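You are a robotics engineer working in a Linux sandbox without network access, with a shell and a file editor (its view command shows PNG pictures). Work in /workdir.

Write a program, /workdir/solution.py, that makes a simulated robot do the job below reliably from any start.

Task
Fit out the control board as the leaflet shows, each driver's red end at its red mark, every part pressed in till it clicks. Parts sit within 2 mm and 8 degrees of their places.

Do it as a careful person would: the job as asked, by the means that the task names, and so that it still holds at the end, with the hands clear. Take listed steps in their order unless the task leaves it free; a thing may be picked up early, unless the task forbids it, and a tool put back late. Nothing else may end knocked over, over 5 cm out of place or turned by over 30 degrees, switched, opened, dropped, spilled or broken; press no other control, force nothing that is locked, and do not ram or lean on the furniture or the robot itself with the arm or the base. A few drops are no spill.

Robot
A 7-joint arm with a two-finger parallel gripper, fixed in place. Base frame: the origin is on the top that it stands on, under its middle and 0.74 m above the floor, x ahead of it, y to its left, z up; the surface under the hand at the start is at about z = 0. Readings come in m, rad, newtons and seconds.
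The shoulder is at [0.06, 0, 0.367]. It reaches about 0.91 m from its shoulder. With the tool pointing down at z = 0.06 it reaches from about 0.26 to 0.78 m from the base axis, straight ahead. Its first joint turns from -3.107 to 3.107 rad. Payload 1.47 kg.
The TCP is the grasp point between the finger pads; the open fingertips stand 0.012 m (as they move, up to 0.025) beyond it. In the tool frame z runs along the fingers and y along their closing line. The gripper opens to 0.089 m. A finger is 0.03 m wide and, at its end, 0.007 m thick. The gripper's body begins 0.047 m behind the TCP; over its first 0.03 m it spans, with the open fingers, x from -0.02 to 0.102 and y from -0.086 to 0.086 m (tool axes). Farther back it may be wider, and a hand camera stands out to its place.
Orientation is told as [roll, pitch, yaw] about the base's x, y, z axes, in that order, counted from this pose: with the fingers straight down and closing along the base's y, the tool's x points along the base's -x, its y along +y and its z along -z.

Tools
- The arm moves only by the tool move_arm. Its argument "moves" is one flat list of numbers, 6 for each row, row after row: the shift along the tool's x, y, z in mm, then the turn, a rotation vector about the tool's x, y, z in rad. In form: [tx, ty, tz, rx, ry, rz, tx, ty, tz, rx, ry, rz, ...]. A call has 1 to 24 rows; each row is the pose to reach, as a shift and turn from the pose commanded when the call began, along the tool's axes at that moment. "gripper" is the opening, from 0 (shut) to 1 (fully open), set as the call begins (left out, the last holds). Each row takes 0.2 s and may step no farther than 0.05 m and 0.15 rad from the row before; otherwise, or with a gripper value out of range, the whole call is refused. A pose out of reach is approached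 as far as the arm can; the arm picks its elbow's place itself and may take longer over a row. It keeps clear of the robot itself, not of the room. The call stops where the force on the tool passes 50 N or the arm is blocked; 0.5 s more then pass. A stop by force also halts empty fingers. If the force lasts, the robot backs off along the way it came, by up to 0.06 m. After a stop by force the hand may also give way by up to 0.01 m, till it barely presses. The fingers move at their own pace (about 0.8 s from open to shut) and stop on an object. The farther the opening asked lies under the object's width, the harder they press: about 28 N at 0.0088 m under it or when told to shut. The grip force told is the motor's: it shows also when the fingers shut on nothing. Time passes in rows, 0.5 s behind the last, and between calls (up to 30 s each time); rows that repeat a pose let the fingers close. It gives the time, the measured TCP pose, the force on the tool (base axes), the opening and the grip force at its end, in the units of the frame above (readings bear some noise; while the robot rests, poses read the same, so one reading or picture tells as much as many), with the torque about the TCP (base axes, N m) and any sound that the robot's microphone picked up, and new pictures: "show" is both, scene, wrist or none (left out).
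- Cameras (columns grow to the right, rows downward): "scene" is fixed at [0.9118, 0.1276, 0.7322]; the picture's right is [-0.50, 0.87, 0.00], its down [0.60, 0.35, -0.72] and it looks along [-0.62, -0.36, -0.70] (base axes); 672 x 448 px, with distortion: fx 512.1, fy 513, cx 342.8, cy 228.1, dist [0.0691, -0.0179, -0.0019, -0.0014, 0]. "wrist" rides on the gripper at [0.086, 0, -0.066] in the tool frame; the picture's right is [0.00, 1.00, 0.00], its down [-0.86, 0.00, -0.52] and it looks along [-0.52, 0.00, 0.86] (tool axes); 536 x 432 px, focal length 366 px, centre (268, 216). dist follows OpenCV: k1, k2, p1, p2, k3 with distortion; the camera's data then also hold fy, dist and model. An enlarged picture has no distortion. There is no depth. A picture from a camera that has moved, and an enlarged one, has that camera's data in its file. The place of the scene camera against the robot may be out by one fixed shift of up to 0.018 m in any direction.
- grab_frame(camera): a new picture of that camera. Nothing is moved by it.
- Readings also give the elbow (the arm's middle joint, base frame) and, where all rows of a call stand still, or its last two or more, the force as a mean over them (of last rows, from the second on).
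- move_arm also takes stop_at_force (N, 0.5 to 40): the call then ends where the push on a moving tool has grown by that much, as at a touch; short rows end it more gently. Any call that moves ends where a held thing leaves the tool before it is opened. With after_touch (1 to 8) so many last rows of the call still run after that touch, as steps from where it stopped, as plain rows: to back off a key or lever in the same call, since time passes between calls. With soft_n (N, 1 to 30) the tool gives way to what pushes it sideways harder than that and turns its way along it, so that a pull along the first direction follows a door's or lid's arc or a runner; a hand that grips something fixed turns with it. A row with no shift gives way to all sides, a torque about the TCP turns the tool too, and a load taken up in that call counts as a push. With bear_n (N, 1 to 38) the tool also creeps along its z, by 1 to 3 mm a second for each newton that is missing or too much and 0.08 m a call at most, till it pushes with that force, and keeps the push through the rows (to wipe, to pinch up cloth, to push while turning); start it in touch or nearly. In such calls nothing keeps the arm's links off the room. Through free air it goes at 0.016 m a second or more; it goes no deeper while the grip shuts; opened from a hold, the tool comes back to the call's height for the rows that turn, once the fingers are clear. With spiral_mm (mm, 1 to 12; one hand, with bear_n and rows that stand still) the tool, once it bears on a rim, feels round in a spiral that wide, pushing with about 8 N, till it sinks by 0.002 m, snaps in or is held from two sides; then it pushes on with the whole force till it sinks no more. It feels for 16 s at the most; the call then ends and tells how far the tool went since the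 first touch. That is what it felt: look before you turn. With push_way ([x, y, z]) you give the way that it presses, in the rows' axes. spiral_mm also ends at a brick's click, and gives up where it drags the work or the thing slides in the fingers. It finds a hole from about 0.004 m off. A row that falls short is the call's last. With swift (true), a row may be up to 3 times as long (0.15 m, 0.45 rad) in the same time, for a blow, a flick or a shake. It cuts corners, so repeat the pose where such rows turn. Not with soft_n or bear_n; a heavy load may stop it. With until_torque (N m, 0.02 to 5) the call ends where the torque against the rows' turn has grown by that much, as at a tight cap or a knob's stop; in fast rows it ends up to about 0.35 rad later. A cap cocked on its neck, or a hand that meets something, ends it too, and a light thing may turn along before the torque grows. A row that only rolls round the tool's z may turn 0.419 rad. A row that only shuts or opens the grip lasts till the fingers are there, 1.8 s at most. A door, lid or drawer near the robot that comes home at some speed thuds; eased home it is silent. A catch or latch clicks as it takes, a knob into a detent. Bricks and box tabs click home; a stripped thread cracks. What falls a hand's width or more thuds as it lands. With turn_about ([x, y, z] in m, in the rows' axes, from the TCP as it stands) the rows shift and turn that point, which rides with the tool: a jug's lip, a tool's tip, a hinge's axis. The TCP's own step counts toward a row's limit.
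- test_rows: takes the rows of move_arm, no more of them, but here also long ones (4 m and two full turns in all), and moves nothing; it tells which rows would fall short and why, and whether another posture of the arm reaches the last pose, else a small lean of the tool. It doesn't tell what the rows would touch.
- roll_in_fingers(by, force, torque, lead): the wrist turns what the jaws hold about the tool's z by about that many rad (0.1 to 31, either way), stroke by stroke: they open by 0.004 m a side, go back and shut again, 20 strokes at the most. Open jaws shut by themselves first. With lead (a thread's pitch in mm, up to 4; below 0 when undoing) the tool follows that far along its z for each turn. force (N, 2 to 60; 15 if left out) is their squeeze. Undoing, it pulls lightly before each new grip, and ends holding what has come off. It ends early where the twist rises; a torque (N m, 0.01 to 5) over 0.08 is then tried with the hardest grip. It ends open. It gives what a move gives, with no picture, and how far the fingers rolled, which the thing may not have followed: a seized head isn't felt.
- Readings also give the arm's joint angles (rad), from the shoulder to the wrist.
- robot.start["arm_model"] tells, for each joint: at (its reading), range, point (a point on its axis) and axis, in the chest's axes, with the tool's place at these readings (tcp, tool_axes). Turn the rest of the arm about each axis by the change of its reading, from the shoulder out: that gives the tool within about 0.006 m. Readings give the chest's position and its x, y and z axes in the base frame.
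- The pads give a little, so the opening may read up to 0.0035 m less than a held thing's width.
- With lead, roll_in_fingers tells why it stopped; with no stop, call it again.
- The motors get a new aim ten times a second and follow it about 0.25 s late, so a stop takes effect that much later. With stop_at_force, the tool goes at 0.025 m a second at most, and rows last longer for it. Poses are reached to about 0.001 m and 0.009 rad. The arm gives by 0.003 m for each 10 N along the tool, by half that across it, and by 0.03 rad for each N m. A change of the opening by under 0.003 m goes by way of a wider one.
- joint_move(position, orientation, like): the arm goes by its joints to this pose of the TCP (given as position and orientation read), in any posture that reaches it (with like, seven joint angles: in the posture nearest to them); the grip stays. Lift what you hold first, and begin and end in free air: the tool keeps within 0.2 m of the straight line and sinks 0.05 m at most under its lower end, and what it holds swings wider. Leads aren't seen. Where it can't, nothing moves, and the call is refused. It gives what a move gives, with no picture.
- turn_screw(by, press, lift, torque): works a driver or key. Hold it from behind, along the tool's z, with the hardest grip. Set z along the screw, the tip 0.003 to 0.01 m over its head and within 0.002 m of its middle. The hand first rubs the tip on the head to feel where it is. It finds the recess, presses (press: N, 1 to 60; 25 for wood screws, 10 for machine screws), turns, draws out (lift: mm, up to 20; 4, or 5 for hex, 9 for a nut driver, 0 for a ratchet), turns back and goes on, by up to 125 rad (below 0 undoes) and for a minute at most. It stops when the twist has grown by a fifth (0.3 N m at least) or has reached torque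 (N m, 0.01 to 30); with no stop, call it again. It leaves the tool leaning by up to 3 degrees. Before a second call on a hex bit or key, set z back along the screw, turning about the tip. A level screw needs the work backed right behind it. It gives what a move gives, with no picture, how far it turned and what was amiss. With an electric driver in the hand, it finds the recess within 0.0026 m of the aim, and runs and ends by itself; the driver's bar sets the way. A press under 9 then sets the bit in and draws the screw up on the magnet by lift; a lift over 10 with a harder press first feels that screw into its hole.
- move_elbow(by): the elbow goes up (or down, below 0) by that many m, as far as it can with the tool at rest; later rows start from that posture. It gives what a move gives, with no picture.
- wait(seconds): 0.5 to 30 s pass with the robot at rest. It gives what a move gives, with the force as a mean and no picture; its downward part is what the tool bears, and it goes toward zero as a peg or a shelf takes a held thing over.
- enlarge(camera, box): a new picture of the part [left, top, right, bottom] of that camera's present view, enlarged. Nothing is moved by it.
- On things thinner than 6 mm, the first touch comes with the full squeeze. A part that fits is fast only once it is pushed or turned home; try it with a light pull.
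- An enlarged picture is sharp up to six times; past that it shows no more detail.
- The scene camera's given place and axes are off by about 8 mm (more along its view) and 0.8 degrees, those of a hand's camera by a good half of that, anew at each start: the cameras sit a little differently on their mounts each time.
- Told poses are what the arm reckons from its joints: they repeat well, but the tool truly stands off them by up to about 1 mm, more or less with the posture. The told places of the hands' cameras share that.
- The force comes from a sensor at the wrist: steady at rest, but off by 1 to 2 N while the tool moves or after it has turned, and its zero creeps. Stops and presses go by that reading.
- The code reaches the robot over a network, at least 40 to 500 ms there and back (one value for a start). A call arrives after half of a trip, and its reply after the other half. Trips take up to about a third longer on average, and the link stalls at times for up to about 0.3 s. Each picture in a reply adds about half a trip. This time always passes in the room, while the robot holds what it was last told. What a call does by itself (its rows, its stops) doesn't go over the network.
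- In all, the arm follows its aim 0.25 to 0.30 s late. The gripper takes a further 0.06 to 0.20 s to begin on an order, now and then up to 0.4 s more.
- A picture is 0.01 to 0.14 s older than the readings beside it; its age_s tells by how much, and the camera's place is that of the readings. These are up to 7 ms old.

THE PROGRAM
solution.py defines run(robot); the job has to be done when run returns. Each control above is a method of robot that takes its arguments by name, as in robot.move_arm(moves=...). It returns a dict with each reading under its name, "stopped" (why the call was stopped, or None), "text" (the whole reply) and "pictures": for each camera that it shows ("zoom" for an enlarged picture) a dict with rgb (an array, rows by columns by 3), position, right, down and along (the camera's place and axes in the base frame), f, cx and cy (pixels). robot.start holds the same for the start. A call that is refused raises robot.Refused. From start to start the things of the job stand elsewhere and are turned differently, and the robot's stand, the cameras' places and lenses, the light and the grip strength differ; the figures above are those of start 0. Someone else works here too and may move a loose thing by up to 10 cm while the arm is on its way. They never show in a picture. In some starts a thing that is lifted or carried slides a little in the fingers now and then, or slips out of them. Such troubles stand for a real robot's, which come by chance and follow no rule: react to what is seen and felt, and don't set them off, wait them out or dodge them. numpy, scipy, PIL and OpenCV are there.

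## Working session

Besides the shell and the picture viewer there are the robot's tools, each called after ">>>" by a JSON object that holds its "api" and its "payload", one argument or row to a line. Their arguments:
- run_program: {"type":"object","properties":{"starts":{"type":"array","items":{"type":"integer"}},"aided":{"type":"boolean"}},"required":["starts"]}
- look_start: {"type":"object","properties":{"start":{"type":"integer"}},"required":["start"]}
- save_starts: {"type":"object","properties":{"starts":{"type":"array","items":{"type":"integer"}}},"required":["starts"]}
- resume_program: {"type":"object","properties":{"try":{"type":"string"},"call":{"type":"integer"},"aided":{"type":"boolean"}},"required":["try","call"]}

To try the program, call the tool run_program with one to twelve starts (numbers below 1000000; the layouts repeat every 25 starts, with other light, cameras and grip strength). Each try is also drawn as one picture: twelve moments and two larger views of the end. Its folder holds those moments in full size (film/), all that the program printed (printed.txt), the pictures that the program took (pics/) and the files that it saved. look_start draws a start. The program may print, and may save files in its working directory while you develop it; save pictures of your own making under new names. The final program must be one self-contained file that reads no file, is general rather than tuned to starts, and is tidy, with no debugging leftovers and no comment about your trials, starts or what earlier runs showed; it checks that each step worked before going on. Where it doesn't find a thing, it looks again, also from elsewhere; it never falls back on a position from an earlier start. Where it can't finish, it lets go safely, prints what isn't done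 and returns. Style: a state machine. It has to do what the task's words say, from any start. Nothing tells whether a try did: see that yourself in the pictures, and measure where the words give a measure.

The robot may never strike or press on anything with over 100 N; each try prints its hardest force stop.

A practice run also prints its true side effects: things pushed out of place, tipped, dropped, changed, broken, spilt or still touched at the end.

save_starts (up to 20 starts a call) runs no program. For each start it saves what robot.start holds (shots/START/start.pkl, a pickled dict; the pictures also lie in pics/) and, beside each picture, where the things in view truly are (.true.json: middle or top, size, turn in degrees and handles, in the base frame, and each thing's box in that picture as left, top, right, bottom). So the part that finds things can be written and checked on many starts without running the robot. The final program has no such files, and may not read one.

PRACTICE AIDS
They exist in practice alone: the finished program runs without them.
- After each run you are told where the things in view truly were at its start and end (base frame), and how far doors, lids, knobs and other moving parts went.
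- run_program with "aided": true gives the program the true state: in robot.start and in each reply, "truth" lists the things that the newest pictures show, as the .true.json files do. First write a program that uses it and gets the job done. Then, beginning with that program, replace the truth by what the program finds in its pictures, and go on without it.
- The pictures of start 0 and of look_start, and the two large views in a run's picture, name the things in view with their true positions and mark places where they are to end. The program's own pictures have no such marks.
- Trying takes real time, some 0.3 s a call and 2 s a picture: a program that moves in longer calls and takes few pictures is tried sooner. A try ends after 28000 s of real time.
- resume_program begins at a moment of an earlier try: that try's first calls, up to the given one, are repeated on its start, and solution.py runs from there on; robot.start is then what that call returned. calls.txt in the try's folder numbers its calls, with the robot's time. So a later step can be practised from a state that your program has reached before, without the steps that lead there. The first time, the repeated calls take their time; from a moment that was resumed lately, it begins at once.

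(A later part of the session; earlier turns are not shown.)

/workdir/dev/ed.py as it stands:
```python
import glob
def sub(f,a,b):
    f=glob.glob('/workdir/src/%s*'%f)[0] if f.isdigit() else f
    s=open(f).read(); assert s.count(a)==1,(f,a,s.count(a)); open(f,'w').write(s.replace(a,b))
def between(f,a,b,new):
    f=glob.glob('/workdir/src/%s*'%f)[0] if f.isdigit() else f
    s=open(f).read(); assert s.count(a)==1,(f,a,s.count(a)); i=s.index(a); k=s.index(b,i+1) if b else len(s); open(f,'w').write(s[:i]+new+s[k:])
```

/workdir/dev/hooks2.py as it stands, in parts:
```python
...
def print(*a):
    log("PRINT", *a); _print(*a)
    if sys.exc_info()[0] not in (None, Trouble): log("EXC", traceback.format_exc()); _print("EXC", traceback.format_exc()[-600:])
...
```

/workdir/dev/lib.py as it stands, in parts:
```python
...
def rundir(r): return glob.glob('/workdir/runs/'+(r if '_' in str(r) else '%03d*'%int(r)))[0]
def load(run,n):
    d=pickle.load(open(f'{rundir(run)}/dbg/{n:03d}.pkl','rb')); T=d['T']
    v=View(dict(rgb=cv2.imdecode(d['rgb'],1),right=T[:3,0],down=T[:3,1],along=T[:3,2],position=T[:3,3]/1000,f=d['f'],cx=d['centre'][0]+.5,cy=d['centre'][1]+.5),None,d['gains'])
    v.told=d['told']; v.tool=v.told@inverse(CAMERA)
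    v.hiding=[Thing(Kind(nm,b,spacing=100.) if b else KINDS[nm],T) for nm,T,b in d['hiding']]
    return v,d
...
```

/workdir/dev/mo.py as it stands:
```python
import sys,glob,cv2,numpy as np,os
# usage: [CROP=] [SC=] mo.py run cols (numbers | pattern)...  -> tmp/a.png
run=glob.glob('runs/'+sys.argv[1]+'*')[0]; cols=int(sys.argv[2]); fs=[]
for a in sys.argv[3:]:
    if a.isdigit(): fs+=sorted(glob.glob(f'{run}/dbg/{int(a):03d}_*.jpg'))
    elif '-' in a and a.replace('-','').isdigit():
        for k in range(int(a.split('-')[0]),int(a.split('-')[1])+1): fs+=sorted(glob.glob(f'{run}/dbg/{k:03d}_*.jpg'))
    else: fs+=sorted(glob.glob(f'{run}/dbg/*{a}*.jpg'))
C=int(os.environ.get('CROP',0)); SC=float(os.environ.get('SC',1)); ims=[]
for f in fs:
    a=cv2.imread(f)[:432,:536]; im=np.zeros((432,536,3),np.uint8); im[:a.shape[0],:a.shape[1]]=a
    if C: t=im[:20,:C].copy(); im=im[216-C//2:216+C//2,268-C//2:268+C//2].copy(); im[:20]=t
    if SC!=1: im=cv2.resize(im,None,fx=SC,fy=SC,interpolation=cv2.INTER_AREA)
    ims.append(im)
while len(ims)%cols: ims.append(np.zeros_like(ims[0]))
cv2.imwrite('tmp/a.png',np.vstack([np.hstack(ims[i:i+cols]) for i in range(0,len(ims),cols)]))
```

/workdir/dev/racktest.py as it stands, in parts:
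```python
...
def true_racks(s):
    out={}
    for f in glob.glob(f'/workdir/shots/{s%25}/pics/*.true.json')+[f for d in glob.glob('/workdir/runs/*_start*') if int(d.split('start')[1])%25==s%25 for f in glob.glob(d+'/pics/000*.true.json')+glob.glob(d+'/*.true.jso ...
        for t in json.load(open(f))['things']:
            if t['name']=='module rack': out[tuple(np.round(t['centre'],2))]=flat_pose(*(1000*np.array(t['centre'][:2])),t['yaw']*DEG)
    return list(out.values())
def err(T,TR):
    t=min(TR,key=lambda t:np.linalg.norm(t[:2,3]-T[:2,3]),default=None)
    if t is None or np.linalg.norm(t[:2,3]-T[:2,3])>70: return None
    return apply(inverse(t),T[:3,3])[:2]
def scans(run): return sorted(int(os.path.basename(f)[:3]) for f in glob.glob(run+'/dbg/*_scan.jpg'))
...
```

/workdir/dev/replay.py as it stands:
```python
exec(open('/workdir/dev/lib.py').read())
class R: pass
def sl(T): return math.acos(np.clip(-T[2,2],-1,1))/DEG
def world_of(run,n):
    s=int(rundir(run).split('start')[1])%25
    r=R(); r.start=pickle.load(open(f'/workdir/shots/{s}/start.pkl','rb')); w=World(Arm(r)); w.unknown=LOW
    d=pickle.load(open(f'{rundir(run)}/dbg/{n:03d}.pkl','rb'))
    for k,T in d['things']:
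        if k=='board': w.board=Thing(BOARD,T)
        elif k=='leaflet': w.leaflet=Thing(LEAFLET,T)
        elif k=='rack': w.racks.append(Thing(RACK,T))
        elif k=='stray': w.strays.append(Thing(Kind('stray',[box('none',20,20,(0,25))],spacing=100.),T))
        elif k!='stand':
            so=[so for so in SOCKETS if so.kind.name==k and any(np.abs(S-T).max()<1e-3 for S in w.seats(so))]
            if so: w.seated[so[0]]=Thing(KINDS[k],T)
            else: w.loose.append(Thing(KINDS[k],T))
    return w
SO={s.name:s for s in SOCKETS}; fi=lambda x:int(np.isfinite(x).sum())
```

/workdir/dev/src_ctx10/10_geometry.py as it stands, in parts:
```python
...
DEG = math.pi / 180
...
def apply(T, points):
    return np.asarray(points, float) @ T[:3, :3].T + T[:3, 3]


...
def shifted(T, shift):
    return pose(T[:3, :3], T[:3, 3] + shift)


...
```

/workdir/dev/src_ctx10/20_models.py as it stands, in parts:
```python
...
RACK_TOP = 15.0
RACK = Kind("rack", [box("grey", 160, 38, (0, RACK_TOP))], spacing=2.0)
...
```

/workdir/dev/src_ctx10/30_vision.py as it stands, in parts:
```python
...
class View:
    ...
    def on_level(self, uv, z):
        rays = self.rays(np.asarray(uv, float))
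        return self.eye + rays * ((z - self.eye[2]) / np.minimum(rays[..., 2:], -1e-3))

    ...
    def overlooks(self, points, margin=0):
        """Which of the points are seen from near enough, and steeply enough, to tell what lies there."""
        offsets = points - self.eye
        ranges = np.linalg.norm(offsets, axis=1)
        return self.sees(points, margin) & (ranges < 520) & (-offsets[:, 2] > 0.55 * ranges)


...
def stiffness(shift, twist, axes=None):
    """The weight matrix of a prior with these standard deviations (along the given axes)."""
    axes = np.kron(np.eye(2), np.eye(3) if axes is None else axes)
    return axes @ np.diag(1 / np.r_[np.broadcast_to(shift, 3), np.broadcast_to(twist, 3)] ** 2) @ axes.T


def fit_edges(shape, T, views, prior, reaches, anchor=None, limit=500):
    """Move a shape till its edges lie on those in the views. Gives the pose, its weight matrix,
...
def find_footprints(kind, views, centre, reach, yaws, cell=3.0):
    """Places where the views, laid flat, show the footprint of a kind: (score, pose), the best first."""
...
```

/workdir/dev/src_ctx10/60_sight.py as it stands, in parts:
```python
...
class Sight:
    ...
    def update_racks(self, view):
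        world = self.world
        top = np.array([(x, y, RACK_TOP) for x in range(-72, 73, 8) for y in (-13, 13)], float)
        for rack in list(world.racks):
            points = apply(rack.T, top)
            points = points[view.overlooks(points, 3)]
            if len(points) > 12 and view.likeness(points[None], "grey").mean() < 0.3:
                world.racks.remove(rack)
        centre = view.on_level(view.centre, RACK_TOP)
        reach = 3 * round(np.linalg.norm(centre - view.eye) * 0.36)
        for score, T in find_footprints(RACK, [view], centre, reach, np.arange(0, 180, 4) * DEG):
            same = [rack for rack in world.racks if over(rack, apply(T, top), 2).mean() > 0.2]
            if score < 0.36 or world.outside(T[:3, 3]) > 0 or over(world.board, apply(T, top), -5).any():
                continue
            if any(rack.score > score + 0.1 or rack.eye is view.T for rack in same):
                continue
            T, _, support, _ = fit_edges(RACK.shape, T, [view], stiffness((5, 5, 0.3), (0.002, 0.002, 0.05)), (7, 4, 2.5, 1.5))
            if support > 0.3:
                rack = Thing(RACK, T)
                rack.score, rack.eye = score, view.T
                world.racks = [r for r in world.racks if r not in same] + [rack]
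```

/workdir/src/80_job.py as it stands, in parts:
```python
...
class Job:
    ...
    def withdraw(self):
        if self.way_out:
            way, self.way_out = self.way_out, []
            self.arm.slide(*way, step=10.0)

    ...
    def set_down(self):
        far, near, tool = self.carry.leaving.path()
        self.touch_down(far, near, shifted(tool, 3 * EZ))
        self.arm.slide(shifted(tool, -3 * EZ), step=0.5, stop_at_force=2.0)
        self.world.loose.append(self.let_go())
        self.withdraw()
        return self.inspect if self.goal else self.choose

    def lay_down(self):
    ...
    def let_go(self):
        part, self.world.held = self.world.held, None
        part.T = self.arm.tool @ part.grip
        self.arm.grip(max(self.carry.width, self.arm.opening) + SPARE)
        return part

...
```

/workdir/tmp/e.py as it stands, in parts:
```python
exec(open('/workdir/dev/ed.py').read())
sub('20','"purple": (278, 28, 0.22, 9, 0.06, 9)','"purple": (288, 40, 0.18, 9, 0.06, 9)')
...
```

```bash
cd /workdir && export OMP_NUM_THREADS=1 OPENBLAS_NUM_THREADS=1 && cat > tmp/k.py <<'E'
__name__='x'; exec(open('/workdir/dev/racktest.py').read())
def show(run,near):
    rd=rundir(run); TR=true_racks(int(rd.split('start')[1])); last=None
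    for n in scans(rd):
        v,d=load(run,n)
        rs=[T for k,T in d['things'] if k=='rack' and np.linalg.norm(T[:2,3]-near)<50]
        if not rs: continue
        T=rs[0]; top=apply(T,np.array([(x, y, RACK_TOP) for x in range(-72, 73, 8) for y in (-13, 13)], float)); vis=v.overlooks(top,3).mean()
        if vis<0.2: continue
        centre=v.on_level(v.centre,RACK_TOP); reach=3*round(np.linalg.norm(centre-v.eye)*0.36)
        f=[(s,U) for s,U in find_footprints(RACK,[v],centre,reach,np.arange(0,180,4)*DEG) if np.linalg.norm(U[:2,3]-T[:2,3])<60]
        out=''
        for s,U in f[:1]:
            out='fp %.2f %s:'%(s,U[:2,3].round())
            for a in (-16,-8,0,8,16):
                V,W,sup,L=fit_edges(RACK.shape,shifted(U,a*U[:3,0]),[v],stiffness((5,5,0.3),(0.002,0.002,0.05)),(7,4,2.5,1.5))
                out+=' %s %.2f/%.0f'%(V[:2,3].round(),sup,L)
        print(n,'have',T[:2,3].round(),'vis %.2f d %.0f'%(vis,np.linalg.norm(v.eye-T[:3,3])),out)
for run in ('031_start61','029_start52','026_start25','026_start30'):
    rd=rundir(run); TR=true_racks(int(rd.split('start')[1])); ns=scans(rd); d=pickle.load(open(f'{rd}/dbg/{ns[len(ns)*2//3]:03d}.pkl','rb'))
    for k,T in d['things']:
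        if k=='rack' and ((e:=err(T,TR)) is not None and np.abs(e).max()>6 or run=='031_start61' and np.linalg.norm(T[:2,3]-[170,-20])<60):
            print(run,T[:2,3],e,[t[:2,3] for t in TR]); show(run,T[:2,3])
E
python3 tmp/k.py | cut -c1-220
```

```text
031_start61 [186.95  -3.64] None [array([ 527., -343.]), array([ 597., -258.])]
15 have [180.   4.] vis 1.00 d 367 fp 0.55 [183.   2.]: [194. -11.] 0.88/441 [188.  -4.] 0.83/470 [180.   4.] 0.96/491 [180.   4.] 0.92/491 [175.   8.] 0.86/483
20 have [181.   4.] vis 0.84 d 462 fp 0.55 [185.  -4.]: [197. -13.] 0.79/488 [192.  -8.] 0.78/488 [181.   4.] 0.90/489 [180.   4.] 0.91/489 [180.   4.] 0.91/489
24 have [179.   3.] vis 1.00 d 415 fp 0.58 [180.   4.]: [188.  -6.] 0.84/472 [183.  -1.] 0.84/472 [179.   3.] 0.97/472 [179.   3.] 0.97/472 [168.  14.] 0.82/454
56 have [187.  -3.] vis 0.47 d 376 fp 0.16 [186.  -0.]: [196. -13.] 0.86/195 [189.  -6.] 0.91/195 [184.  -1.] 0.94/195 [179.   4.] 0.96/197 [174.   9.] 0.96/191
68 have [187.  -3.] vis 0.47 d 418 fp 0.28 [164.  28.]: [173.  15.] 0.50/219 [168.  20.] 0.52/225 [164.  26.] 0.53/227 [159.  32.] 0.53/260 [153.  41.] 0.52/253
74 have [179.   2.] vis 1.00 d 392 fp 0.49 [185.   4.]: [193. -12.] 0.80/410 [185.  -4.] 0.75/472 [179.   2.] 0.87/472 [179.   2.] 0.86/472 [172.  13.] 0.51/472
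81 have [180.   3.] vis 0.71 d 378 fp 0.52 [183.   4.]: [192. -10.] 0.82/378 [186.  -4.] 0.85/357 [180.   3.] 0.93/333 [176.   7.] 0.90/329 [170.  13.] 0.79/315
82 have [187.  -4.] vis 0.63 d 448 fp 0.49 [188.  -5.]: [198. -15.] 0.76/313 [194. -11.] 0.79/303 [187.  -4.] 0.81/282 [180.   3.] 0.93/255 [179.   5.] 0.84/252
164 have [187.  -4.] vis 0.39 d 222 fp 0.50 [189.  -7.]: [201. -17.] 0.69/380 [195. -11.] 0.70/367 [190.  -6.] 0.78/355 [180.   3.] 0.96/337 [180.   3.] 0.96/337
166 have [187.  -4.] vis 0.45 d 276 fp 0.42 [186.  -4.]: [198. -14.] 0.73/293 [191.  -8.] 0.79/277 [187.  -4.] 0.80/265 [180.   3.] 0.98/245 [179.   5.] 0.88/241
172 have [190.  -7.] vis 0.39 d 217 fp 0.53 [190.  -7.]: [201. -18.] 0.66/380 [195. -12.] 0.70/367 [190.  -7.] 0.75/355 [180.   3.] 0.95/335 [180.   3.] 0.95/335
194 have [195. -12.] vis 0.47 d 447 fp 0.38 [189.  -5.]: [198. -17.] 0.51/274 [191. -11.] 0.53/256 [187.  -7.] 0.55/242 [178.   2.] 0.76/214 [178.   2.] 0.76/210
263 have [195. -12.] vis 0.45 d 447 fp 0.35 [190.  -2.]: [199. -16.] 0.44/271 [191.  -9.] 0.51/248 [188.  -4.] 0.47/234 [180.   5.] 0.62/211 [178.   7.] 0.47/199
301 have [195. -12.] vis 0.74 d 236 fp 0.37 [185.   4.]: [193. -11.] 0.57/450 [186.  -4.] 0.62/442 [179.   3.] 0.76/439 [178.   4.] 0.64/439 [171.  11.] 0.57/421
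029_start52 [228.61 -45.02] [18.12 -0.29] [array([368.,  -6.]), array([216., -32.]), array([ 633., -294.])]
12 have [215. -32.] vis 1.00 d 432 fp 0.85 [217. -34.]: [229. -46.] 0.65/609 [223. -40.] 0.69/607 [215. -32.] 0.83/597 [212. -29.] 0.78/565 [205. -22.] 0.72/531
19 have [215. -32.] vis 0.53 d 427 fp 0.42 [216. -31.]: [228. -45.] 0.75/211 [216. -33.] 0.97/254 [216. -33.] 0.97/254 [212. -29.] 0.89/265 [204. -20.] 0.71/293
21 have [215. -32.] vis 0.66 d 421 fp 0.54 [218. -34.]: [231. -48.] 0.59/333 [223. -40.] 0.66/331 [215. -32.] 0.92/283 [212. -29.] 0.88/275 [209. -26.] 0.73/263
25 have [215. -31.] vis 1.00 d 417 fp 0.77 [213. -35.]: [228. -45.] 0.75/491 [219. -36.] 0.77/490 [215. -31.] 0.93/490 [212. -28.] 0.75/490 [205. -22.] 0.70/490
46 have [229. -45.] vis 0.89 d 206 fp 0.65 [218. -32.]: [231. -48.] 0.73/400 [221. -39.] 0.72/413 [215. -32.] 0.92/376 [215. -32.] 0.92/376 [206. -24.] 0.79/346
58 have [229. -45.] vis 0.26 d 216 fp 0.53 [217. -32.]: [230. -46.] 0.79/290 [216. -32.] 0.82/336 [216. -32.] 0.83/335 [216. -32.] 0.83/336 [205. -21.] 0.65/381
236 have [229. -45.] vis 0.21 d 391 fp 0.24 [214. -34.]: [223. -42.] 0.59/182 [223. -42.] 0.60/182 [215. -34.] 0.70/209 [208. -28.] 0.52/230 [203. -22.] 0.42/249
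243 have [229. -45.] vis 0.37 d 433 fp 0.36 [215. -33.]: [226. -45.] 0.49/215 [218. -37.] 0.61/240 [218. -36.] 0.63/242 [209. -27.] 0.56/274 [205. -23.] 0.47/289
026_start25 [ 540.77 -345.14] [-6.77 -0.09] [array([  85., -230.]), array([  95., -340.]), array([ 534., -345.])]
9 have [ 533. -345.] vis 1.00 d 395 fp 0.87 [ 534. -345.]: [ 549. -346.] 0.75/475 [ 538. -345.] 0.83/475 [ 533. -345.] 0.95/473 [ 533. -345.] 0.95/473 [ 521. -345.] 0.75/473
16 have [ 532. -345.] vis 1.00 d 405 fp 0.87 [ 534. -347.]: [ 550. -346.] 0.70/462 [ 541. -346.] 0.84/462 [ 532. -345.] 0.93/435 [ 532. -345.] 0.92/435 [ 522. -345.] 0.78/435
19 have [ 533. -345.] vis 1.00 d 446 fp 0.78 [ 534. -342.]: [ 548. -346.] 0.76/525 [ 541. -345.] 0.80/525 [ 533. -345.] 0.88/521 [ 533. -345.] 0.88/521 [ 519. -344.] 0.72/464
26 have [ 533. -345.] vis 0.87 d 316 fp 0.70 [ 535. -346.]: [ 551. -346.] 0.65/498 [ 533. -345.] 0.92/363 [ 533. -345.] 0.92/363 [ 533. -345.] 0.91/361 [ 520. -345.] 0.79/331
60 have [ 533. -345.] vis 0.55 d 241 fp 0.47 [ 532. -348.]: [ 548. -347.] 0.63/220 [ 540. -347.] 0.65/224 [ 535. -347.] 0.64/283 [ 527. -346.] 0.63/317 [ 516. -346.] 0.48/368
87 have [ 533. -345.] vis 0.50 d 213 fp 0.36 [ 485. -332.]: [ 469. -332.] 0.34/337 [ 476. -333.] 0.32/330 [ 486. -333.] 0.30/290 [ 493. -334.] 0.31/276 [ 501. -334.] 0.28/252
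98 have [ 541. -345.] vis 0.53 d 259 fp 0.67 [ 543. -342.]: [ 523. -344.] 0.92/351 [ 534. -345.] 0.94/353 [ 541. -345.] 0.88/358 [ 548. -345.] 0.81/398 [ 558. -346.] 0.70/430
316 have [ 533. -345.] vis 1.00 d 227 fp 0.83 [ 530. -344.]: [ 542. -346.] 0.76/435 [ 539. -346.] 0.86/435 [ 533. -345.] 0.98/435 [ 525. -345.] 0.79/435 [ 513. -345.] 0.73/435
026_start30 [ 173.44 -221.94] [-3.06 -6.56] [array([ 180., -225.]), array([ 180., -715.]), array([ 290., -235.])]
11 have [ 180. -221.] vis 0.95 d 410 fp 0.84 [ 179. -226.]: [ 180. -241.] 0.71/609 [ 180. -236.] 0.73/595 [ 180. -221.] 0.82/527 [ 180. -221.] 0.82/527 [ 180. -212.] 0.73/501
21 have [ 180. -221.] vis 0.26 d 479 fp 0.32 [ 170. -229.]: [ 177. -243.] 0.55/281 [ 176. -237.] 0.49/257 [ 176. -224.] 0.51/220 [ 175. -222.] 0.50/218 [ 171. -214.] 0.35/204
24 have [ 180. -226.] vis 1.00 d 431 fp 0.88 [ 177. -225.]: [ 180. -239.] 0.80/494 [ 180. -226.] 0.93/491 [ 180. -226.] 0.93/491 [ 180. -221.] 0.86/491 [ 180. -209.] 0.73/491
26 have [ 180. -226.] vis 0.47 d 151 fp 0.44 [ 182. -225.]: [ 179. -241.] 0.71/255 [ 179. -224.] 0.95/218 [ 179. -224.] 0.96/218 [ 179. -224.] 0.95/216 [ 179. -210.] 0.74/181
28 have [ 180. -226.] vis 0.21 d 267 fp 0.24 [ 176. -228.]: [ 172. -242.] 0.58/210 [ 173. -236.] 0.60/192 [ 174. -222.] 0.91/164 [ 174. -222.] 0.93/162 [ 175. -207.] 0.81/125
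30 have [ 180. -226.] vis 0.26 d 235 fp 0.23 [ 171. -222.]: [ 173. -236.] 0.65/239 [ 173. -230.] 0.79/228 [ 174. -222.] 0.97/212 [ 175. -210.] 0.86/184 [ 175. -210.] 0.86/184
66 have [ 180. -226.] vis 0.45 d 176 fp 0.41 [ 175. -220.]: [ 173. -235.] 0.60/199 [ 174. -222.] 0.79/221 [ 174. -222.] 0.79/221 [ 175. -214.] 0.62/230 [ 176. -204.] 0.58/255
68 have [ 180. -226.] vis 0.26 d 201 fp 0.46 [ 175. -220.]: [ 174. -237.] 0.70/202 [ 175. -221.] 0.82/254 [ 175. -221.] 0.81/254 [ 175. -214.] 0.68/267 [ 176. -204.] 0.62/296
70 have [ 180. -226.] vis 0.45 d 176 fp 0.39 [ 175. -220.]: [ 173. -235.] 0.59/197 [ 174. -222.] 0.78/221 [ 174. -222.] 0.78/221 [ 175. -214.] 0.66/230 [ 176. -204.] 0.57/255
92 have [ 180. -226.] vis 0.71 d 141 fp 0.68 [ 174. -221.]: [ 173. -237.] 0.86/250 [ 174. -222.] 0.98/276 [ 174. -222.] 0.98/278 [ 174. -222.] 0.98/276 [ 175. -203.] 0.83/296
123 have [ 173. -222.] vis 0.82 d 217 fp 0.84 [ 173. -227.]: [ 172. -242.] 0.67/493 [ 173. -233.] 0.73/471 [ 173. -222.] 0.87/449 [ 173. -222.] 0.85/449 [ 174. -214.] 0.78/433
223 have [ 173. -222.] vis 0.39 d 461 fp 0.44 [ 175. -234.]: [ 172. -248.] 0.62/297 [ 173. -240.] 0.67/279 [ 173. -233.] 0.78/265 [ 174. -222.] 0.97/237 [ 174. -222.] 0.97/237
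231 have [ 173. -222.] vis 0.55 d 210 fp 0.48 [ 171. -222.]: [ 172. -239.] 0.72/312 [ 173. -229.] 0.79/292 [ 173. -221.] 0.91/272 [ 174. -215.] 0.83/262 [ 174. -206.] 0.75/253
250 have [ 173. -222.] vis 0.55 d 211 fp 0.48 [ 172. -222.]: [ 172. -238.] 0.72/315 [ 173. -229.] 0.80/294 [ 173. -221.] 0.91/274 [ 174. -216.] 0.83/262 [ 174. -207.] 0.77/239
386 have [ 173. -222.] vis 0.37 d 258 fp 0.51 [ 176. -221.]: [ 173. -239.] 0.54/311 [ 174. -222.] 0.81/337 [ 174. -222.] 0.80/337 [ 175. -217.] 0.60/337 [ 176. -204.] 0.54/305
```

```bash
cd /workdir && export OMP_NUM_THREADS=1 OPENBLAS_NUM_THREADS=1 && python3 - <<'E'
exec(open('/workdir/dev/ed.py').read())
sub('60','''            T, _, support, _ = fit_edges(RACK.shape, T, [view], stiffness((5, 5, 0.3), (0.002, 0.002, 0.05)), (7, 4, 2.5, 1.5))
''','''            starts = [rack.T for rack in same] + [shifted(T, along * T[:3, 0]) for along in (0, -8, 8, -16, 16)]
            fits = [fit_edges(RACK.shape, start, [view], prior, (7, 4, 2.5, 1.5)) for start in starts]
            T, _, support, _ = next(fit for fit in fits if fit[2] > max(other[2] for other in fits) - 0.02)
''')
sub('60','''        centre = view.on_level(view.centre, RACK_TOP)
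''','''        centre, prior = view.on_level(view.centre, RACK_TOP), stiffness((5, 5, 0.3), (0.002, 0.002, 0.05))
''')
sub('80','''        self.world.loose.append(self.let_go())
        self.withdraw()
        return self.inspect if''','''        self.world.loose.append(self.let_go())
        self.planner.failures.append(tool)   # if the part does not stay as it is left, another way is tried
        self.withdraw()
        return self.inspect if''')
E
cat > tmp/k2.py <<'E'
__name__='x'; exec(open('/workdir/dev/racktest.py').read())
for run in sys.argv[1:]:
    rd=rundir(run); TR=true_racks(int(rd.split('start')[1])); ns=scans(rd); w=world_of(run,ns[0]); w.racks=[]; S=Sight(w); worst={}; t=time.time()
    for n in ns:
        v,d=load(run,n); S.update_racks(v)
        for r in w.racks:
            e=err(r.T,TR); key=tuple((r.T[:2,3]/60).round()) if e is None else tuple(min(TR,key=lambda t:np.linalg.norm(t[:2,3]-r.T[:2,3]))[:2,3])
            worst.setdefault(key,[]).append(r.T[:2,3] if e is None else e)
    print(run,'%.1fs/scan'%((time.time()-t)/len(ns)),' | '.join('%s n%d med %s dev %s'%(np.round(k),len(e),np.median(e,0).round(),np.sort(np.linalg.norm(e-np.median(e,0),axis=1))[[-1,-len(e)//4]].round()) for k,e in worst.items()),flush=True)
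E
(python3 tmp/k2.py 031_start61 029_start52 031_start46 > tmp/o1.txt &); python3 tmp/k2.py 026_start25 029_start54 026_start33 031_start66; sleep 45; cat tmp/o1.txt
```

```text
026_start25 0.2s/scan [ 534. -345.] n26 med [1. 0.] dev [1. 1.] | [ 9. -2.] n26 med [ 560. -101.] dev [1. 0.] | [  95. -340.] n25 med [0. 0.] dev [1. 0.] | [  85. -230.] n25 med [-0.  0.] dev [1. 1.]
029_start54 0.2s/scan [569. 315.] n27 med [1. 0.] dev [0. 0.] | [610. 185.] n27 med [1. 0.] dev [1. 0.] | [ 5. -2.] n26 med [ 307. -103.] dev [1. 0.] | [ 4. -1.] n26 med [222. -32.] dev [1. 0.]
026_start33 0.2s/scan [230. 475.] n27 med [-4.  0.] dev [1. 0.] | [415. 368.] n27 med [-1.  1.] dev [2. 2.] | [ 6. -0.] n26 med [342.  -2.] dev [0. 0.] | [ 4. -0.] n26 med [232. -13.] dev [3. 0.]
031_start66 0.2s/scan [8. 1.] n27 med [490.  84.] dev [1. 1.] | [7. 2.] n27 med [414. 128.] dev [1. 1.] | [ 166. -315.] n26 med [-0.  0.] dev [2. 0.] | [ 1. -4.] n26 med [  82. -244.] dev [1. 0.]
031_start61 0.2s/scan [ 527. -343.] n62 med [-1. -0.] dev [4. 0.] | [4. 1.] n61 med [240.  70.] dev [8. 5.] | [3. 0.] n61 med [180.   3.] dev [2. 1.] | [ 597. -258.] n60 med [-0.  1.] dev [2. 2.] | [12. -3.] n55 med [ 729. -178.] dev [0. 0.]
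029_start52 0.2s/scan [216. -32.] n34 med [-1. -0.] dev [1. 0.] | [368.  -6.] n34 med [ 0. -2.] dev [3. 2.] | [ 7. -7.] n34 med [ 444. -407.] dev [4. 2.] | [ 633. -294.] n34 med [-2. -1.] dev [36.  0.]
031_start46 0.2s/scan [286. -32.] n44 med [ 1. -0.] dev [2. 1.] | [12. -5.] n43 med [ 703. -294.] dev [1. 0.] | [363.  83.] n42 med [ 1. -1.] dev [5. 0.] | [ 9. -8.] n41 med [ 539. -454.] dev [6. 0.]
```

```bash
cd /workdir && grep -n "== FEEL" runs/031_start71/log.txt | head -3; grep -v "footprints\|boardfit\|LAG\|board here\|swing \|scan:" runs/031_start71/log.txt | awk '/== FEEL/&&!s{s=1} s&&n++<75' | cut -c1-150
```

```text
669: 1577 == FEEL USB t1423
690: 1611 == FEEL USB t1448
708: 1636 == FEEL USB t1467
 1577 == FEEL USB t1423
 1580   grip #339 q 0.45 s 0.87  change [0.04 -0.00 -0.07 | 0.1 0.2 -0.1] w 8.8 OFF [0.01 0.62 15.20 | -0.1 -0.0 0.0]
 1586    ! t1429 [ 518.7 -222.2   76. ] F [0.3 0.  0.5] stopped in row 3: force
 1587 == ALIGN USB t1430
 1591   grip #342 q 0.44 s 0.81  change [0.30 -0.00 -0.31 | 0.2 0.8 -0.2] w 8.8 OFF [0.18 0.61 16.36 | 0.1 -0.8 0.2]
 1592    ! t1434 [ 519.  -221.9   76. ] F [-0.4 -0.2  0.5] stopped in row 3: force
 1596   grip #351 q 0.44 s 0.77  change [-0.07 -0.00 0.14 | 0.2 -0.0 -0.1] w 8.8 OFF [-0.22 -0.41 15.96 | 0.2 -0.3 -0.2]
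 1600    ! t1439 [ 518.3 -222.5   76. ] F [ 0.  -0.2  0.5] stopped in row 3: force
 1604   grip #360 q 0.45 s 0.78  change [0.01 0.00 -0.04 | 0.0 0.0 -0.0] w 8.8 OFF [-0.29 -0.20 16.26 | 0.1 0.2 -0.2]
 1604 == PRESS USB t1440
 1608    PRESS 4 at [-0.10 -0.10 15.59 | 0.1 0.3 -0.2] w 8.8
 1611    PRESS 7 at [0.25 0.11 15.60 | 0.1 0.3 -0.2] w 8.8
 1611 == FEEL USB t1448
 1614   grip #361 q 0.45 s 0.83  change [-0.17 -0.00 -0.11 | 0.2 0.2 -0.0] w 8.8 OFF [-0.89 -0.19 15.39 | 0.2 -0.0 -0.2]
 1619    ! t1454 [ 518.1 -222.3   76.1] F [0.  0.3 0.9] stopped in row 3: force
 1621 == ALIGN USB t1455
 1626   grip #372 q 0.48 s 0.84  change [-0.11 0.00 0.36 | 0.0 -0.2 0.1] w 8.8 OFF [-1.19 -0.05 15.83 | 0.2 0.7 -0.3]
 1630    ! t1460 [ 518.7 -222.5   75.8] F [ 0.4 -0.1  0.6] stopped in row 3: force
 1632   grip #373 q 0.46 s 0.82  change [-0.31 0.00 0.70 | 0.0 0.7 0.2] w 8.8 OFF [-1.10 0.08 15.04 | 0.2 0.0 -0.5]
 1632 == PRESS USB t1461
 1634    PRESS 4 at [-0.82 -0.01 14.26 | 0.2 0.1 -0.5] w 8.8
 1636    PRESS 7 at [-0.40 0.13 14.26 | 0.2 0.1 -0.5] w 8.8
 1636 == FEEL USB t1467
 1638   grip #374 q 0.46 s 0.82  change [0.03 0.00 -0.08 | 0.0 -0.1 -0.0] w 8.8 OFF [-1.49 -0.04 13.92 | 0.3 0.1 -0.5]
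 1643    ! t1473 [ 519.9 -223.    75.8] F [-0.3 -0.2  0.9] stopped in row 3: force
 1644 == ALIGN USB t1474
 1647   grip #377 q 0.49 s 0.90  change [0.01 0.00 -0.16 | -0.2 -0.3 -0.0] w 8.8 OFF [-0.91 0.24 14.45 | -0.1 0.6 -0.2]
 1649    ! t1478 [ 520.1 -223.2   75.7] F [-0.7 -0.2  0.4] stopped in row 2: force
 1651   grip #378 q 0.46 s 0.83  change [-0.22 0.00 0.47 | 0.0 0.5 0.2] w 8.8 OFF [-0.83 0.43 14.71 | -0.1 0.1 -0.4]
 1652    ! t1481 [ 520.2 -223.5   75.8] F [-0.4  0.1  0.7] stopped in row 2: force
 1654   grip #379 q 0.48 s 0.87  change [-0.09 0.00 0.05 | 0.1 -0.1 0.0] w 8.8 OFF [0.13 0.42 14.69 | -0.1 0.4 -0.1]
 1656    ! t1485 [ 520.8 -223.5   75.7] F [-0.3  0.3  0.8] stopped in row 2: force
 1658   grip #380 q 0.48 s 0.89  change [-0.12 0.00 0.05 | 0.0 -0.8 -0.0] w 8.8 OFF [-0.36 0.35 14.75 | -0.0 1.2 -0.1]
 1660    ! t1488 [ 520.  -223.    75.9] F [0.1 0.1 0.4] stopped in row 2: force
 1662 == PRESS USB t1490
 1664    PRESS 4 at [0.28 0.56 14.23 | 0.1 0.7 -0.2] w 8.8
 1669    PRESS 7 at [2.69 0.04 7.84 | 0.1 0.4 -0.2] w 8.8
 1669 == FEEL USB t1496
 1674   grip #397 q 0.46 s 0.74  change [0.23 -0.00 -0.27 | -0.1 -0.2 -0.2] w 8.8 OFF [2.98 0.12 7.85 | 0.1 0.5 -0.0]
 1682 == ALIGN USB t1506
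 1685   grip #400 q 0.47 s 0.91  change [0.31 -0.00 -0.41 | -0.3 -0.4 -0.3] w 8.8 OFF [2.02 0.11 13.65 | -0.1 0.4 0.3]
 1688   grip #401 q 0.46 s 0.90  change [0.20 -0.00 -0.23 | 0.1 0.7 -0.1] w 8.8 OFF [1.70 0.02 13.96 | 0.1 -0.8 0.4]
 1691   grip #402 q 0.46 s 0.88  change [0.00 0.00 0.07 | 0.0 0.3 0.0] w 8.8 OFF [2.01 0.31 14.03 | 0.0 -0.6 -0.1]
 1693   grip #403 q 0.45 s 0.87  change [-0.07 -0.00 0.02 | 0.1 -0.3 -0.2] w 8.8 OFF [1.91 0.05 13.95 | 0.2 0.2 0.0]
 1694 == PRESS USB t1515
 1698    PRESS 4 at [2.82 0.36 9.84 | -0.1 -0.2 0.1] w 8.8
 1700    PRESS 7 at [2.73 0.20 9.75 | 0.2 -0.4 0.0] w 8.8
 1700 == FEEL USB t1521
 1704   grip #412 q 0.43 s 0.68  change [0.07 -0.00 -0.02 | 0.1 0.3 -0.3] w 8.8 OFF [2.67 0.20 9.76 | 0.1 -0.9 0.4]
 1711    ! t1529 [ 517.6 -223.    75.8] F [-0.7  0.4  3.8] stopped in row 2: force
 1712 == ALIGN USB t1530
 1717   grip #423 q 0.46 s 0.86  change [-0.16 -0.00 0.39 | 0.4 0.4 -0.1] w 8.8 OFF [0.38 -1.28 14.17 | 0.5 -0.4 -0.0]
 1720    ! t1536 [ 518.4 -223.6   76. ] F [-0.7  0.7  1.7] stopped in row 3: force
 1724   grip #432 q 0.44 s 0.77  change [-0.04 0.00 0.06 | -0.1 0.1 0.3] w 8.8 OFF [-0.35 -2.21 14.51 | -0.1 -0.7 -0.3]
 1727    ! t1540 [ 518.6 -224.2   75.9] F [-0.2 -0.2  1.2] stopped in row 2: force
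 1730   grip #433 q 0.46 s 0.81  change [-0.00 0.00 -0.01 | 0.0 0.0 0.1] w 8.8 OFF [0.03 -1.14 14.45 | -0.2 -0.3 0.2]
 1732    ! t1544 [ 519.2 -223.8   76. ] F [ 0.1 -0.1  0.8] stopped in row 2: force
 1736   grip #442 q 0.48 s 0.80  change [0.15 -0.00 -0.26 | -0.0 -0.2 0.0] w 8.8 OFF [-0.19 -2.02 15.65 | -0.7 -0.2 0.2]
 1739    ! t1549 [ 519.  -223.5   76.2] F [0.3 0.1 1. ] stopped in row 2: force
 1741 == PRESS USB t1550
 1743    PRESS 4 at [0.35 -1.23 14.77 | -0.7 -0.1 0.2] w 8.8
 1745    PRESS 7 at [0.91 -1.37 14.77 | -0.7 -0.1 0.2] w 8.8
 1745 == FEEL USB t1555
 1749   grip #451 q 0.48 s 0.82  change [-0.01 0.00 0.02 | -0.2 -0.0 0.3] w 8.8 OFF [-0.23 -1.29 14.86 | -0.9 -0.2 -0.2]
 1755    ! t1563 [ 518.2 -223.4   75.8] F [0.4 0.3 1. ] stopped in row 2: force
 1757 == ALIGN USB t1564
 1762   grip #462 q 0.48 s 0.81  change [0.13 0.00 -0.18 | -0.0 0.0 0.1] w 8.8 OFF [0.16 -1.52 15.65 | -1.0 -0.2 -0.2]
 1766    ! t1569 [ 518.1 -223.9   75.8] F [-0.4  0.1  0.9] stopped in row 3: force
 1769   grip #463 q 0.46 s 0.83  change [0.06 0.00 -0.09 | -0.0 -0.1 0.1] w 8.8 OFF [0.52 -1.46 15.41 | -0.5 0.0 0.2]
 1771    ! t1573 [ 517.5 -223.5   75.9] F [0.1 0.2 0.3] stopped in row 3: force
 1773   grip #464 q 0.45 s 0.82  change [-0.18 -0.00 0.25 | 0.0 0.0 -0.0] w 8.8 OFF [0.03 -1.53 15.41 | -0.4 -0.5 0.7]
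 1775    ! t1576 [ 517.7 -223.7   75.9] F [ 0.2 -0.1  0.7] stopped in row 2: force
 1780   grip #473 q 0.45 s 0.81  change [-0.17 0.00 0.29 | 0.0 0.3 0.1] w 8.8 OFF [-0.14 -1.53 15.12 | -0.4 -0.8 0.6]
 1783    ! t1582 [ 517.6 -224.    75.9] F [0.  0.  0.4] stopped in row 2: force
 1784 == PRESS USB t1583
```

```bash
cd /workdir && grep -v "footprints\|boardfit\|LAG\|swing \|scan:" runs/031_start71/log.txt | awk '/== INSPECT USB/&&!s{s=1} s&&n++<28' | cut -c1-170; echo ...; grep -v "footprints\|boardfit\|LAG\|swing \|scan:" runs/031_start71/log.txt | tail -22 | cut -c1-170
```

```text
 1519 == INSPECT USB t1370
 1525   #319 id stick mid [392.   40.9  26.8] yaw -53 tilt 0 q 0.79 s 0.82 (free 0.79 0.79 low 3.8) rest d 186 1.4s
 1526   plan stick w8.8 slant 0>0 final True to [ 521. -224.   23.] grip [ 0.   0.  37.9] 1.2s
 1526 == REACH USB t1377
 1531   refit #321 q 0.76 s 0.66 [-0.00 -0.40 0.19 | 1.0 0.5 -0.8]
 1535   refit #322 q 0.55 s 0.87 [-0.24 0.13 -0.49 | 0.1 0.6 -0.5]
 1537    fingers 0.0 -> 8.8 F [ 0.   0.1 -0.1] 28.3
 1542 == BRING USB t1396
 1543   grip #323 q 0.48 s 0.95  change [0.11 -0.09 0.11 | 0.2 0.6 -0.0] w 8.8 
 1551   grip #332 q 0.33 s 0.42  change [3.58 0.00 -0.11 | -0.3 0.4 0.0] w 8.8 
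 1551 == REPLAN USB t1400
 1552   plan stick w8.8 slant -1>1 final True to [ 521. -224.   23.] grip [ 3.7 -0.1 38. ] 0.5s
 1552 == BRING USB t1400
 1555   grip #333 q 0.49 s 0.92  change [0.07 0.00 -0.10 | -0.0 -0.1 0.1] w 8.8 
 1558   grip #334 q 0.46 s 0.87  change [-0.01 -0.00 0.04 | 0.1 0.1 -0.1] w 8.8 
 1563   #335 board here [-0.48 -0.12 -0.58 | 0.3 -0.1 -0.1]
 1565    ! t1412 [ 518.8 -222.4   76. ] F [0.1 0.1 0.7] stopped in row 3: force
 1566 == ALIGN USB t1413
 1568   #336 board here [-0.44 0.01 -0.62 | 0.3 -0.1 -0.1]
 1569   grip #337 q 0.44 s 0.85  change [-0.02 0.00 -0.02 | -0.2 -0.1 0.1] w 8.8 OFF [0.35 0.37 16.15 | -0.1 -0.0 0.1]
 1571    ! t1416 [ 518.4 -222.1   76. ] F [-0.4 -0.3  0.6] stopped in row 3: force
 1573   grip #338 q 0.45 s 0.88  change [-0.12 0.00 0.16 | -0.1 -0.1 0.1] w 8.8 OFF [-0.27 0.30 15.98 | -0.2 0.1 -0.1]
 1573 == PRESS USB t1418
 1575    PRESS 4 at [0.25 0.59 15.28 | -0.1 0.2 -0.1] w 8.8
 1577    PRESS 7 at [0.11 0.59 15.18 | -0.1 0.2 -0.1] w 8.8
 1577 == FEEL USB t1423
 1580   grip #339 q 0.45 s 0.87  change [0.04 -0.00 -0.07 | 0.1 0.2 -0.1] w 8.8 OFF [0.01 0.62 15.20 | -0.1 -0.0 0.0]
 1582   #340 board here [-0.20 -0.01 -0.53 | 0.3 -0.1 -0.1]
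...
 1794   grip #482 q 0.47 s 0.84  change [-0.08 0.00 0.07 | -0.1 -0.0 0.3] w 8.8 OFF [0.28 -1.50 14.17 | -0.6 -0.3 0.3]
 1799   #483 board here [-0.02 -0.19 -0.46 | 0.4 -0.1 -0.1]
 1803    ! t1596 [ 521.1 -225.    74.3] F [ 2.4  0.7 -0.1] stopped in row 3: force
 1804 == ALIGN USB t1597
 1806   #484 board here [-0.40 -0.10 -0.60 | 0.4 -0.1 -0.1]
 1810   grip #493 q 0.47 s 0.85  change [-0.31 -0.00 0.51 | 0.1 0.1 -0.4] w 8.8 OFF [1.28 -1.28 13.64 | 0.0 -0.5 1.2]
 1816   grip #502 q 0.49 s 0.84  change [-0.07 -0.00 0.09 | 0.2 -0.0 -0.2] w 8.8 OFF [1.40 -0.94 12.94 | 0.2 -0.2 0.9]
 1823   grip #511 q 0.49 s 0.84  change [0.02 -0.00 -0.03 | -0.0 -0.0 -0.0] w 8.8 OFF [1.58 -0.89 12.92 | -0.2 -0.3 0.9]
 1829   grip #520 q 0.48 s 0.86  change [-0.04 0.00 0.06 | 0.0 0.1 0.0] w 8.8 OFF [1.63 -0.90 12.90 | -0.2 -0.4 0.9]
 1832 == PRESS USB t1614
 1836    PRESS 4 at [2.60 0.19 10.97 | -0.1 -0.3 0.9] w 8.8
 1840    PRESS 7 at [3.04 0.17 7.57 | -0.1 -0.3 0.9] w 8.8
 1845    ! t1624 [ 521.8 -225.6   66. ] F [ 3.7  0.6 -0.7] heard: snap stopped in row 18: force
 1845    PRESS 11 at [3.28 -0.01 3.98 | -0.0 -0.5 1.0] w 8.8
 1848    PRESS 9.0 at [3.37 0.01 3.97 | -0.1 -0.4 0.9] w 8.8
 1848 CLICK USB cam 1 [3.39 -0.01 3.96 | -0.1 -0.4 0.9] pokes 7
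 1848 == RELEASE USB t1627
 1851   refit #521 q 0.91 s 0.94 [0.05 -0.60 0.60 | 0.3 -0.3 0.6]
 1853   #522 board here [-0.62 0.14 -0.62 | 0.4 -0.1 -0.1]
 1853 SEATED USB pokes 7 carries 1 [0.99 -0.05 1.23 | 0.1 -0.2 0.7] True
 1853 == FINISH USB t1631
 1855 PRINT All parts are fitted.
```

```bash
cd /workdir && python3 dev/mo.py 031_start71 3 322 323 324 332 333 334
```

```text
(no output)
```

View /workdir/tmp/a.png

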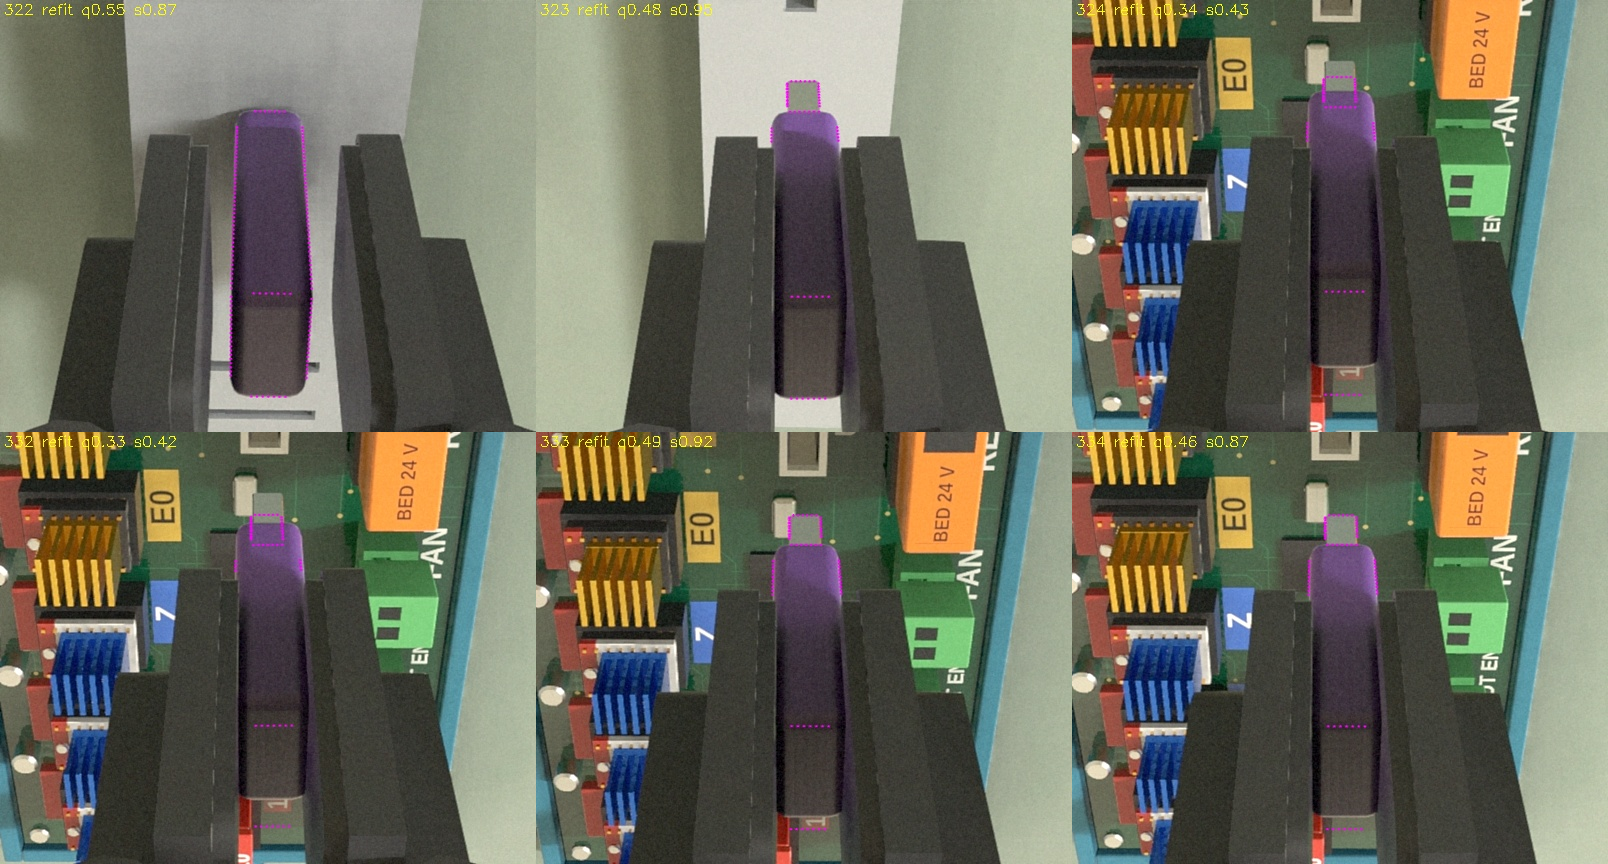

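```bash
cd /workdir && cat dev/griptest.py; grep -n "^class Match" -A32 src/30_vision.py
```

```text
exec(open('/workdir/dev/replay.py').read())
import re,collections
# replay measure_grip over logged sequences, carrying the grip on from the grasp
def seqs(run):
    out=[];prev=0;cur=None
    for l in open(rundir(run)+'/log.txt'):
        if 'fingers 0.0 ->' in l: cur=[]; out.append(cur)
        m=re.search(r'#(\d+)',l)
        if m:
            n=int(m[1])
            if ' grip #' in l and cur is not None: cur.append(prev+1)
            prev=n
    return [s for s in out if s]
for run in sys.argv[1:]:
    txt=[];S=Sight.__new__(Sight); S.world=R(); S.arm=R(); sup=[]
    for s in seqs(run):
        part=None
        for n in s[:8]:
            v,d=load(run,n)
            if 'guess' not in d: continue
            if part is None: part=Thing(KINDS[d['kind']],None); part.grip=inverse(v.tool)@d['guess']; part.play=1.0; first='*'
            S.world.held=part; S.arm.tool=v.tool; S.close_up=lambda *a:v; g=part.grip; ms=[]
            S.refit=lambda *a,**k:(ms.append(Sight.refit(S,*a,**k)),ms[-1])[1]
            ok=S.measure_grip(); dd=difference(part.grip,g); sup.append(ms[0].support)
            chosen=[i for i,m in enumerate(ms) if np.allclose(inverse(v.tool)@m.T,part.grip)]
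            if not ok or np.linalg.norm(dd[:3])>1.5 or np.linalg.norm(dd[3:])>3*DEG or ms[0].support<0.62 or chosen!=[0] and chosen[0]:
                txt.append(f"#{n}{first} {d['kind']} "+'%.2f>%.2f'%(ms[0].support,ms[chosen[0]].support if chosen else max(m.support for m in ms))+(' BAD' if not ok else ' %d:%.1f,%.1f,%.1f/%.0f'%(chosen[0],*dd[:3],dd[4]/DEG)))
            first=''
    print(run,len(sup),'; '.join(txt),flush=True)
311:class Match:
312-    """A pose of a part that has been fitted to a view, and how well it suits."""
313-
314-    def __init__(self, kind, T, view, prior, reaches, anchor=None, limit=500, patch=None):
315-        self.kind, self.view = kind, view
316-        self.T, _, self.support, length = fit_edges(kind.shape, T, [view], prior, reaches, anchor, limit)
317-        patch = patch or Patch(view, apply(self.T, kind.shape.middle), kind.shape.radius + 3, 0.3)
318-        self.area, self.overlap = patch.compare(kind.shape, self.T, kind.colours)
319-        self.quality = self.overlap * (0.5 + 0.5 * self.support)
320-        self.found = self.support * length
321-        self.evidence = self.found / (length + 20)   # a few edges prove little
322-        self.merit = self.area + 170 * self.evidence
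323-        self.good = self.support > 0.6 and self.quality + self.support > 1.15 or self.evidence > 0.75
324-        self.sure = self.quality > 0.68 and self.support > 0.79
325-        self.followed = self.good or self.support > 0.72   # enough for a part that was expected there
326-
327-
328-def recognise(kind, view, middle, orientations, shakes=0):
329-    """The pose, near a point and near one of the orientations, in which a part suits the view best.
330-    Till one is sure, the best so far are shaken and fitted anew, so many times over."""
331-    shape, chance = kind.shape, np.random.default_rng(0)
332-    coarse, fine = (Patch(view, middle, shape.radius + 14, cell) for cell in (0.8, 0.35))
333-    slack, firm = stiffness((2, 2, 8), 0.2, view.T[:3, :3]), stiffness((1.5, 1.5, 5), 0.12, view.T[:3, :3])
334-
335-    def slid(R, point):
336-        return coarse.slide(shape, pose(R, point - R @ shape.middle), kind.colours)
337-
338-    def shaken(T):
339-        point = apply(T, shape.middle)
340-        return slid(turn(chance.normal(0, 0.2, 3)) @ T[:3, :3], point + chance.normal(0, 6) * unit(point - view.eye))[1]
341-
342-    def roughly(T):
343-        T = fit_edges(kind.outline, T, [view], slack, (3, 2, 1.2, 0.8), limit=120)[0]
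```

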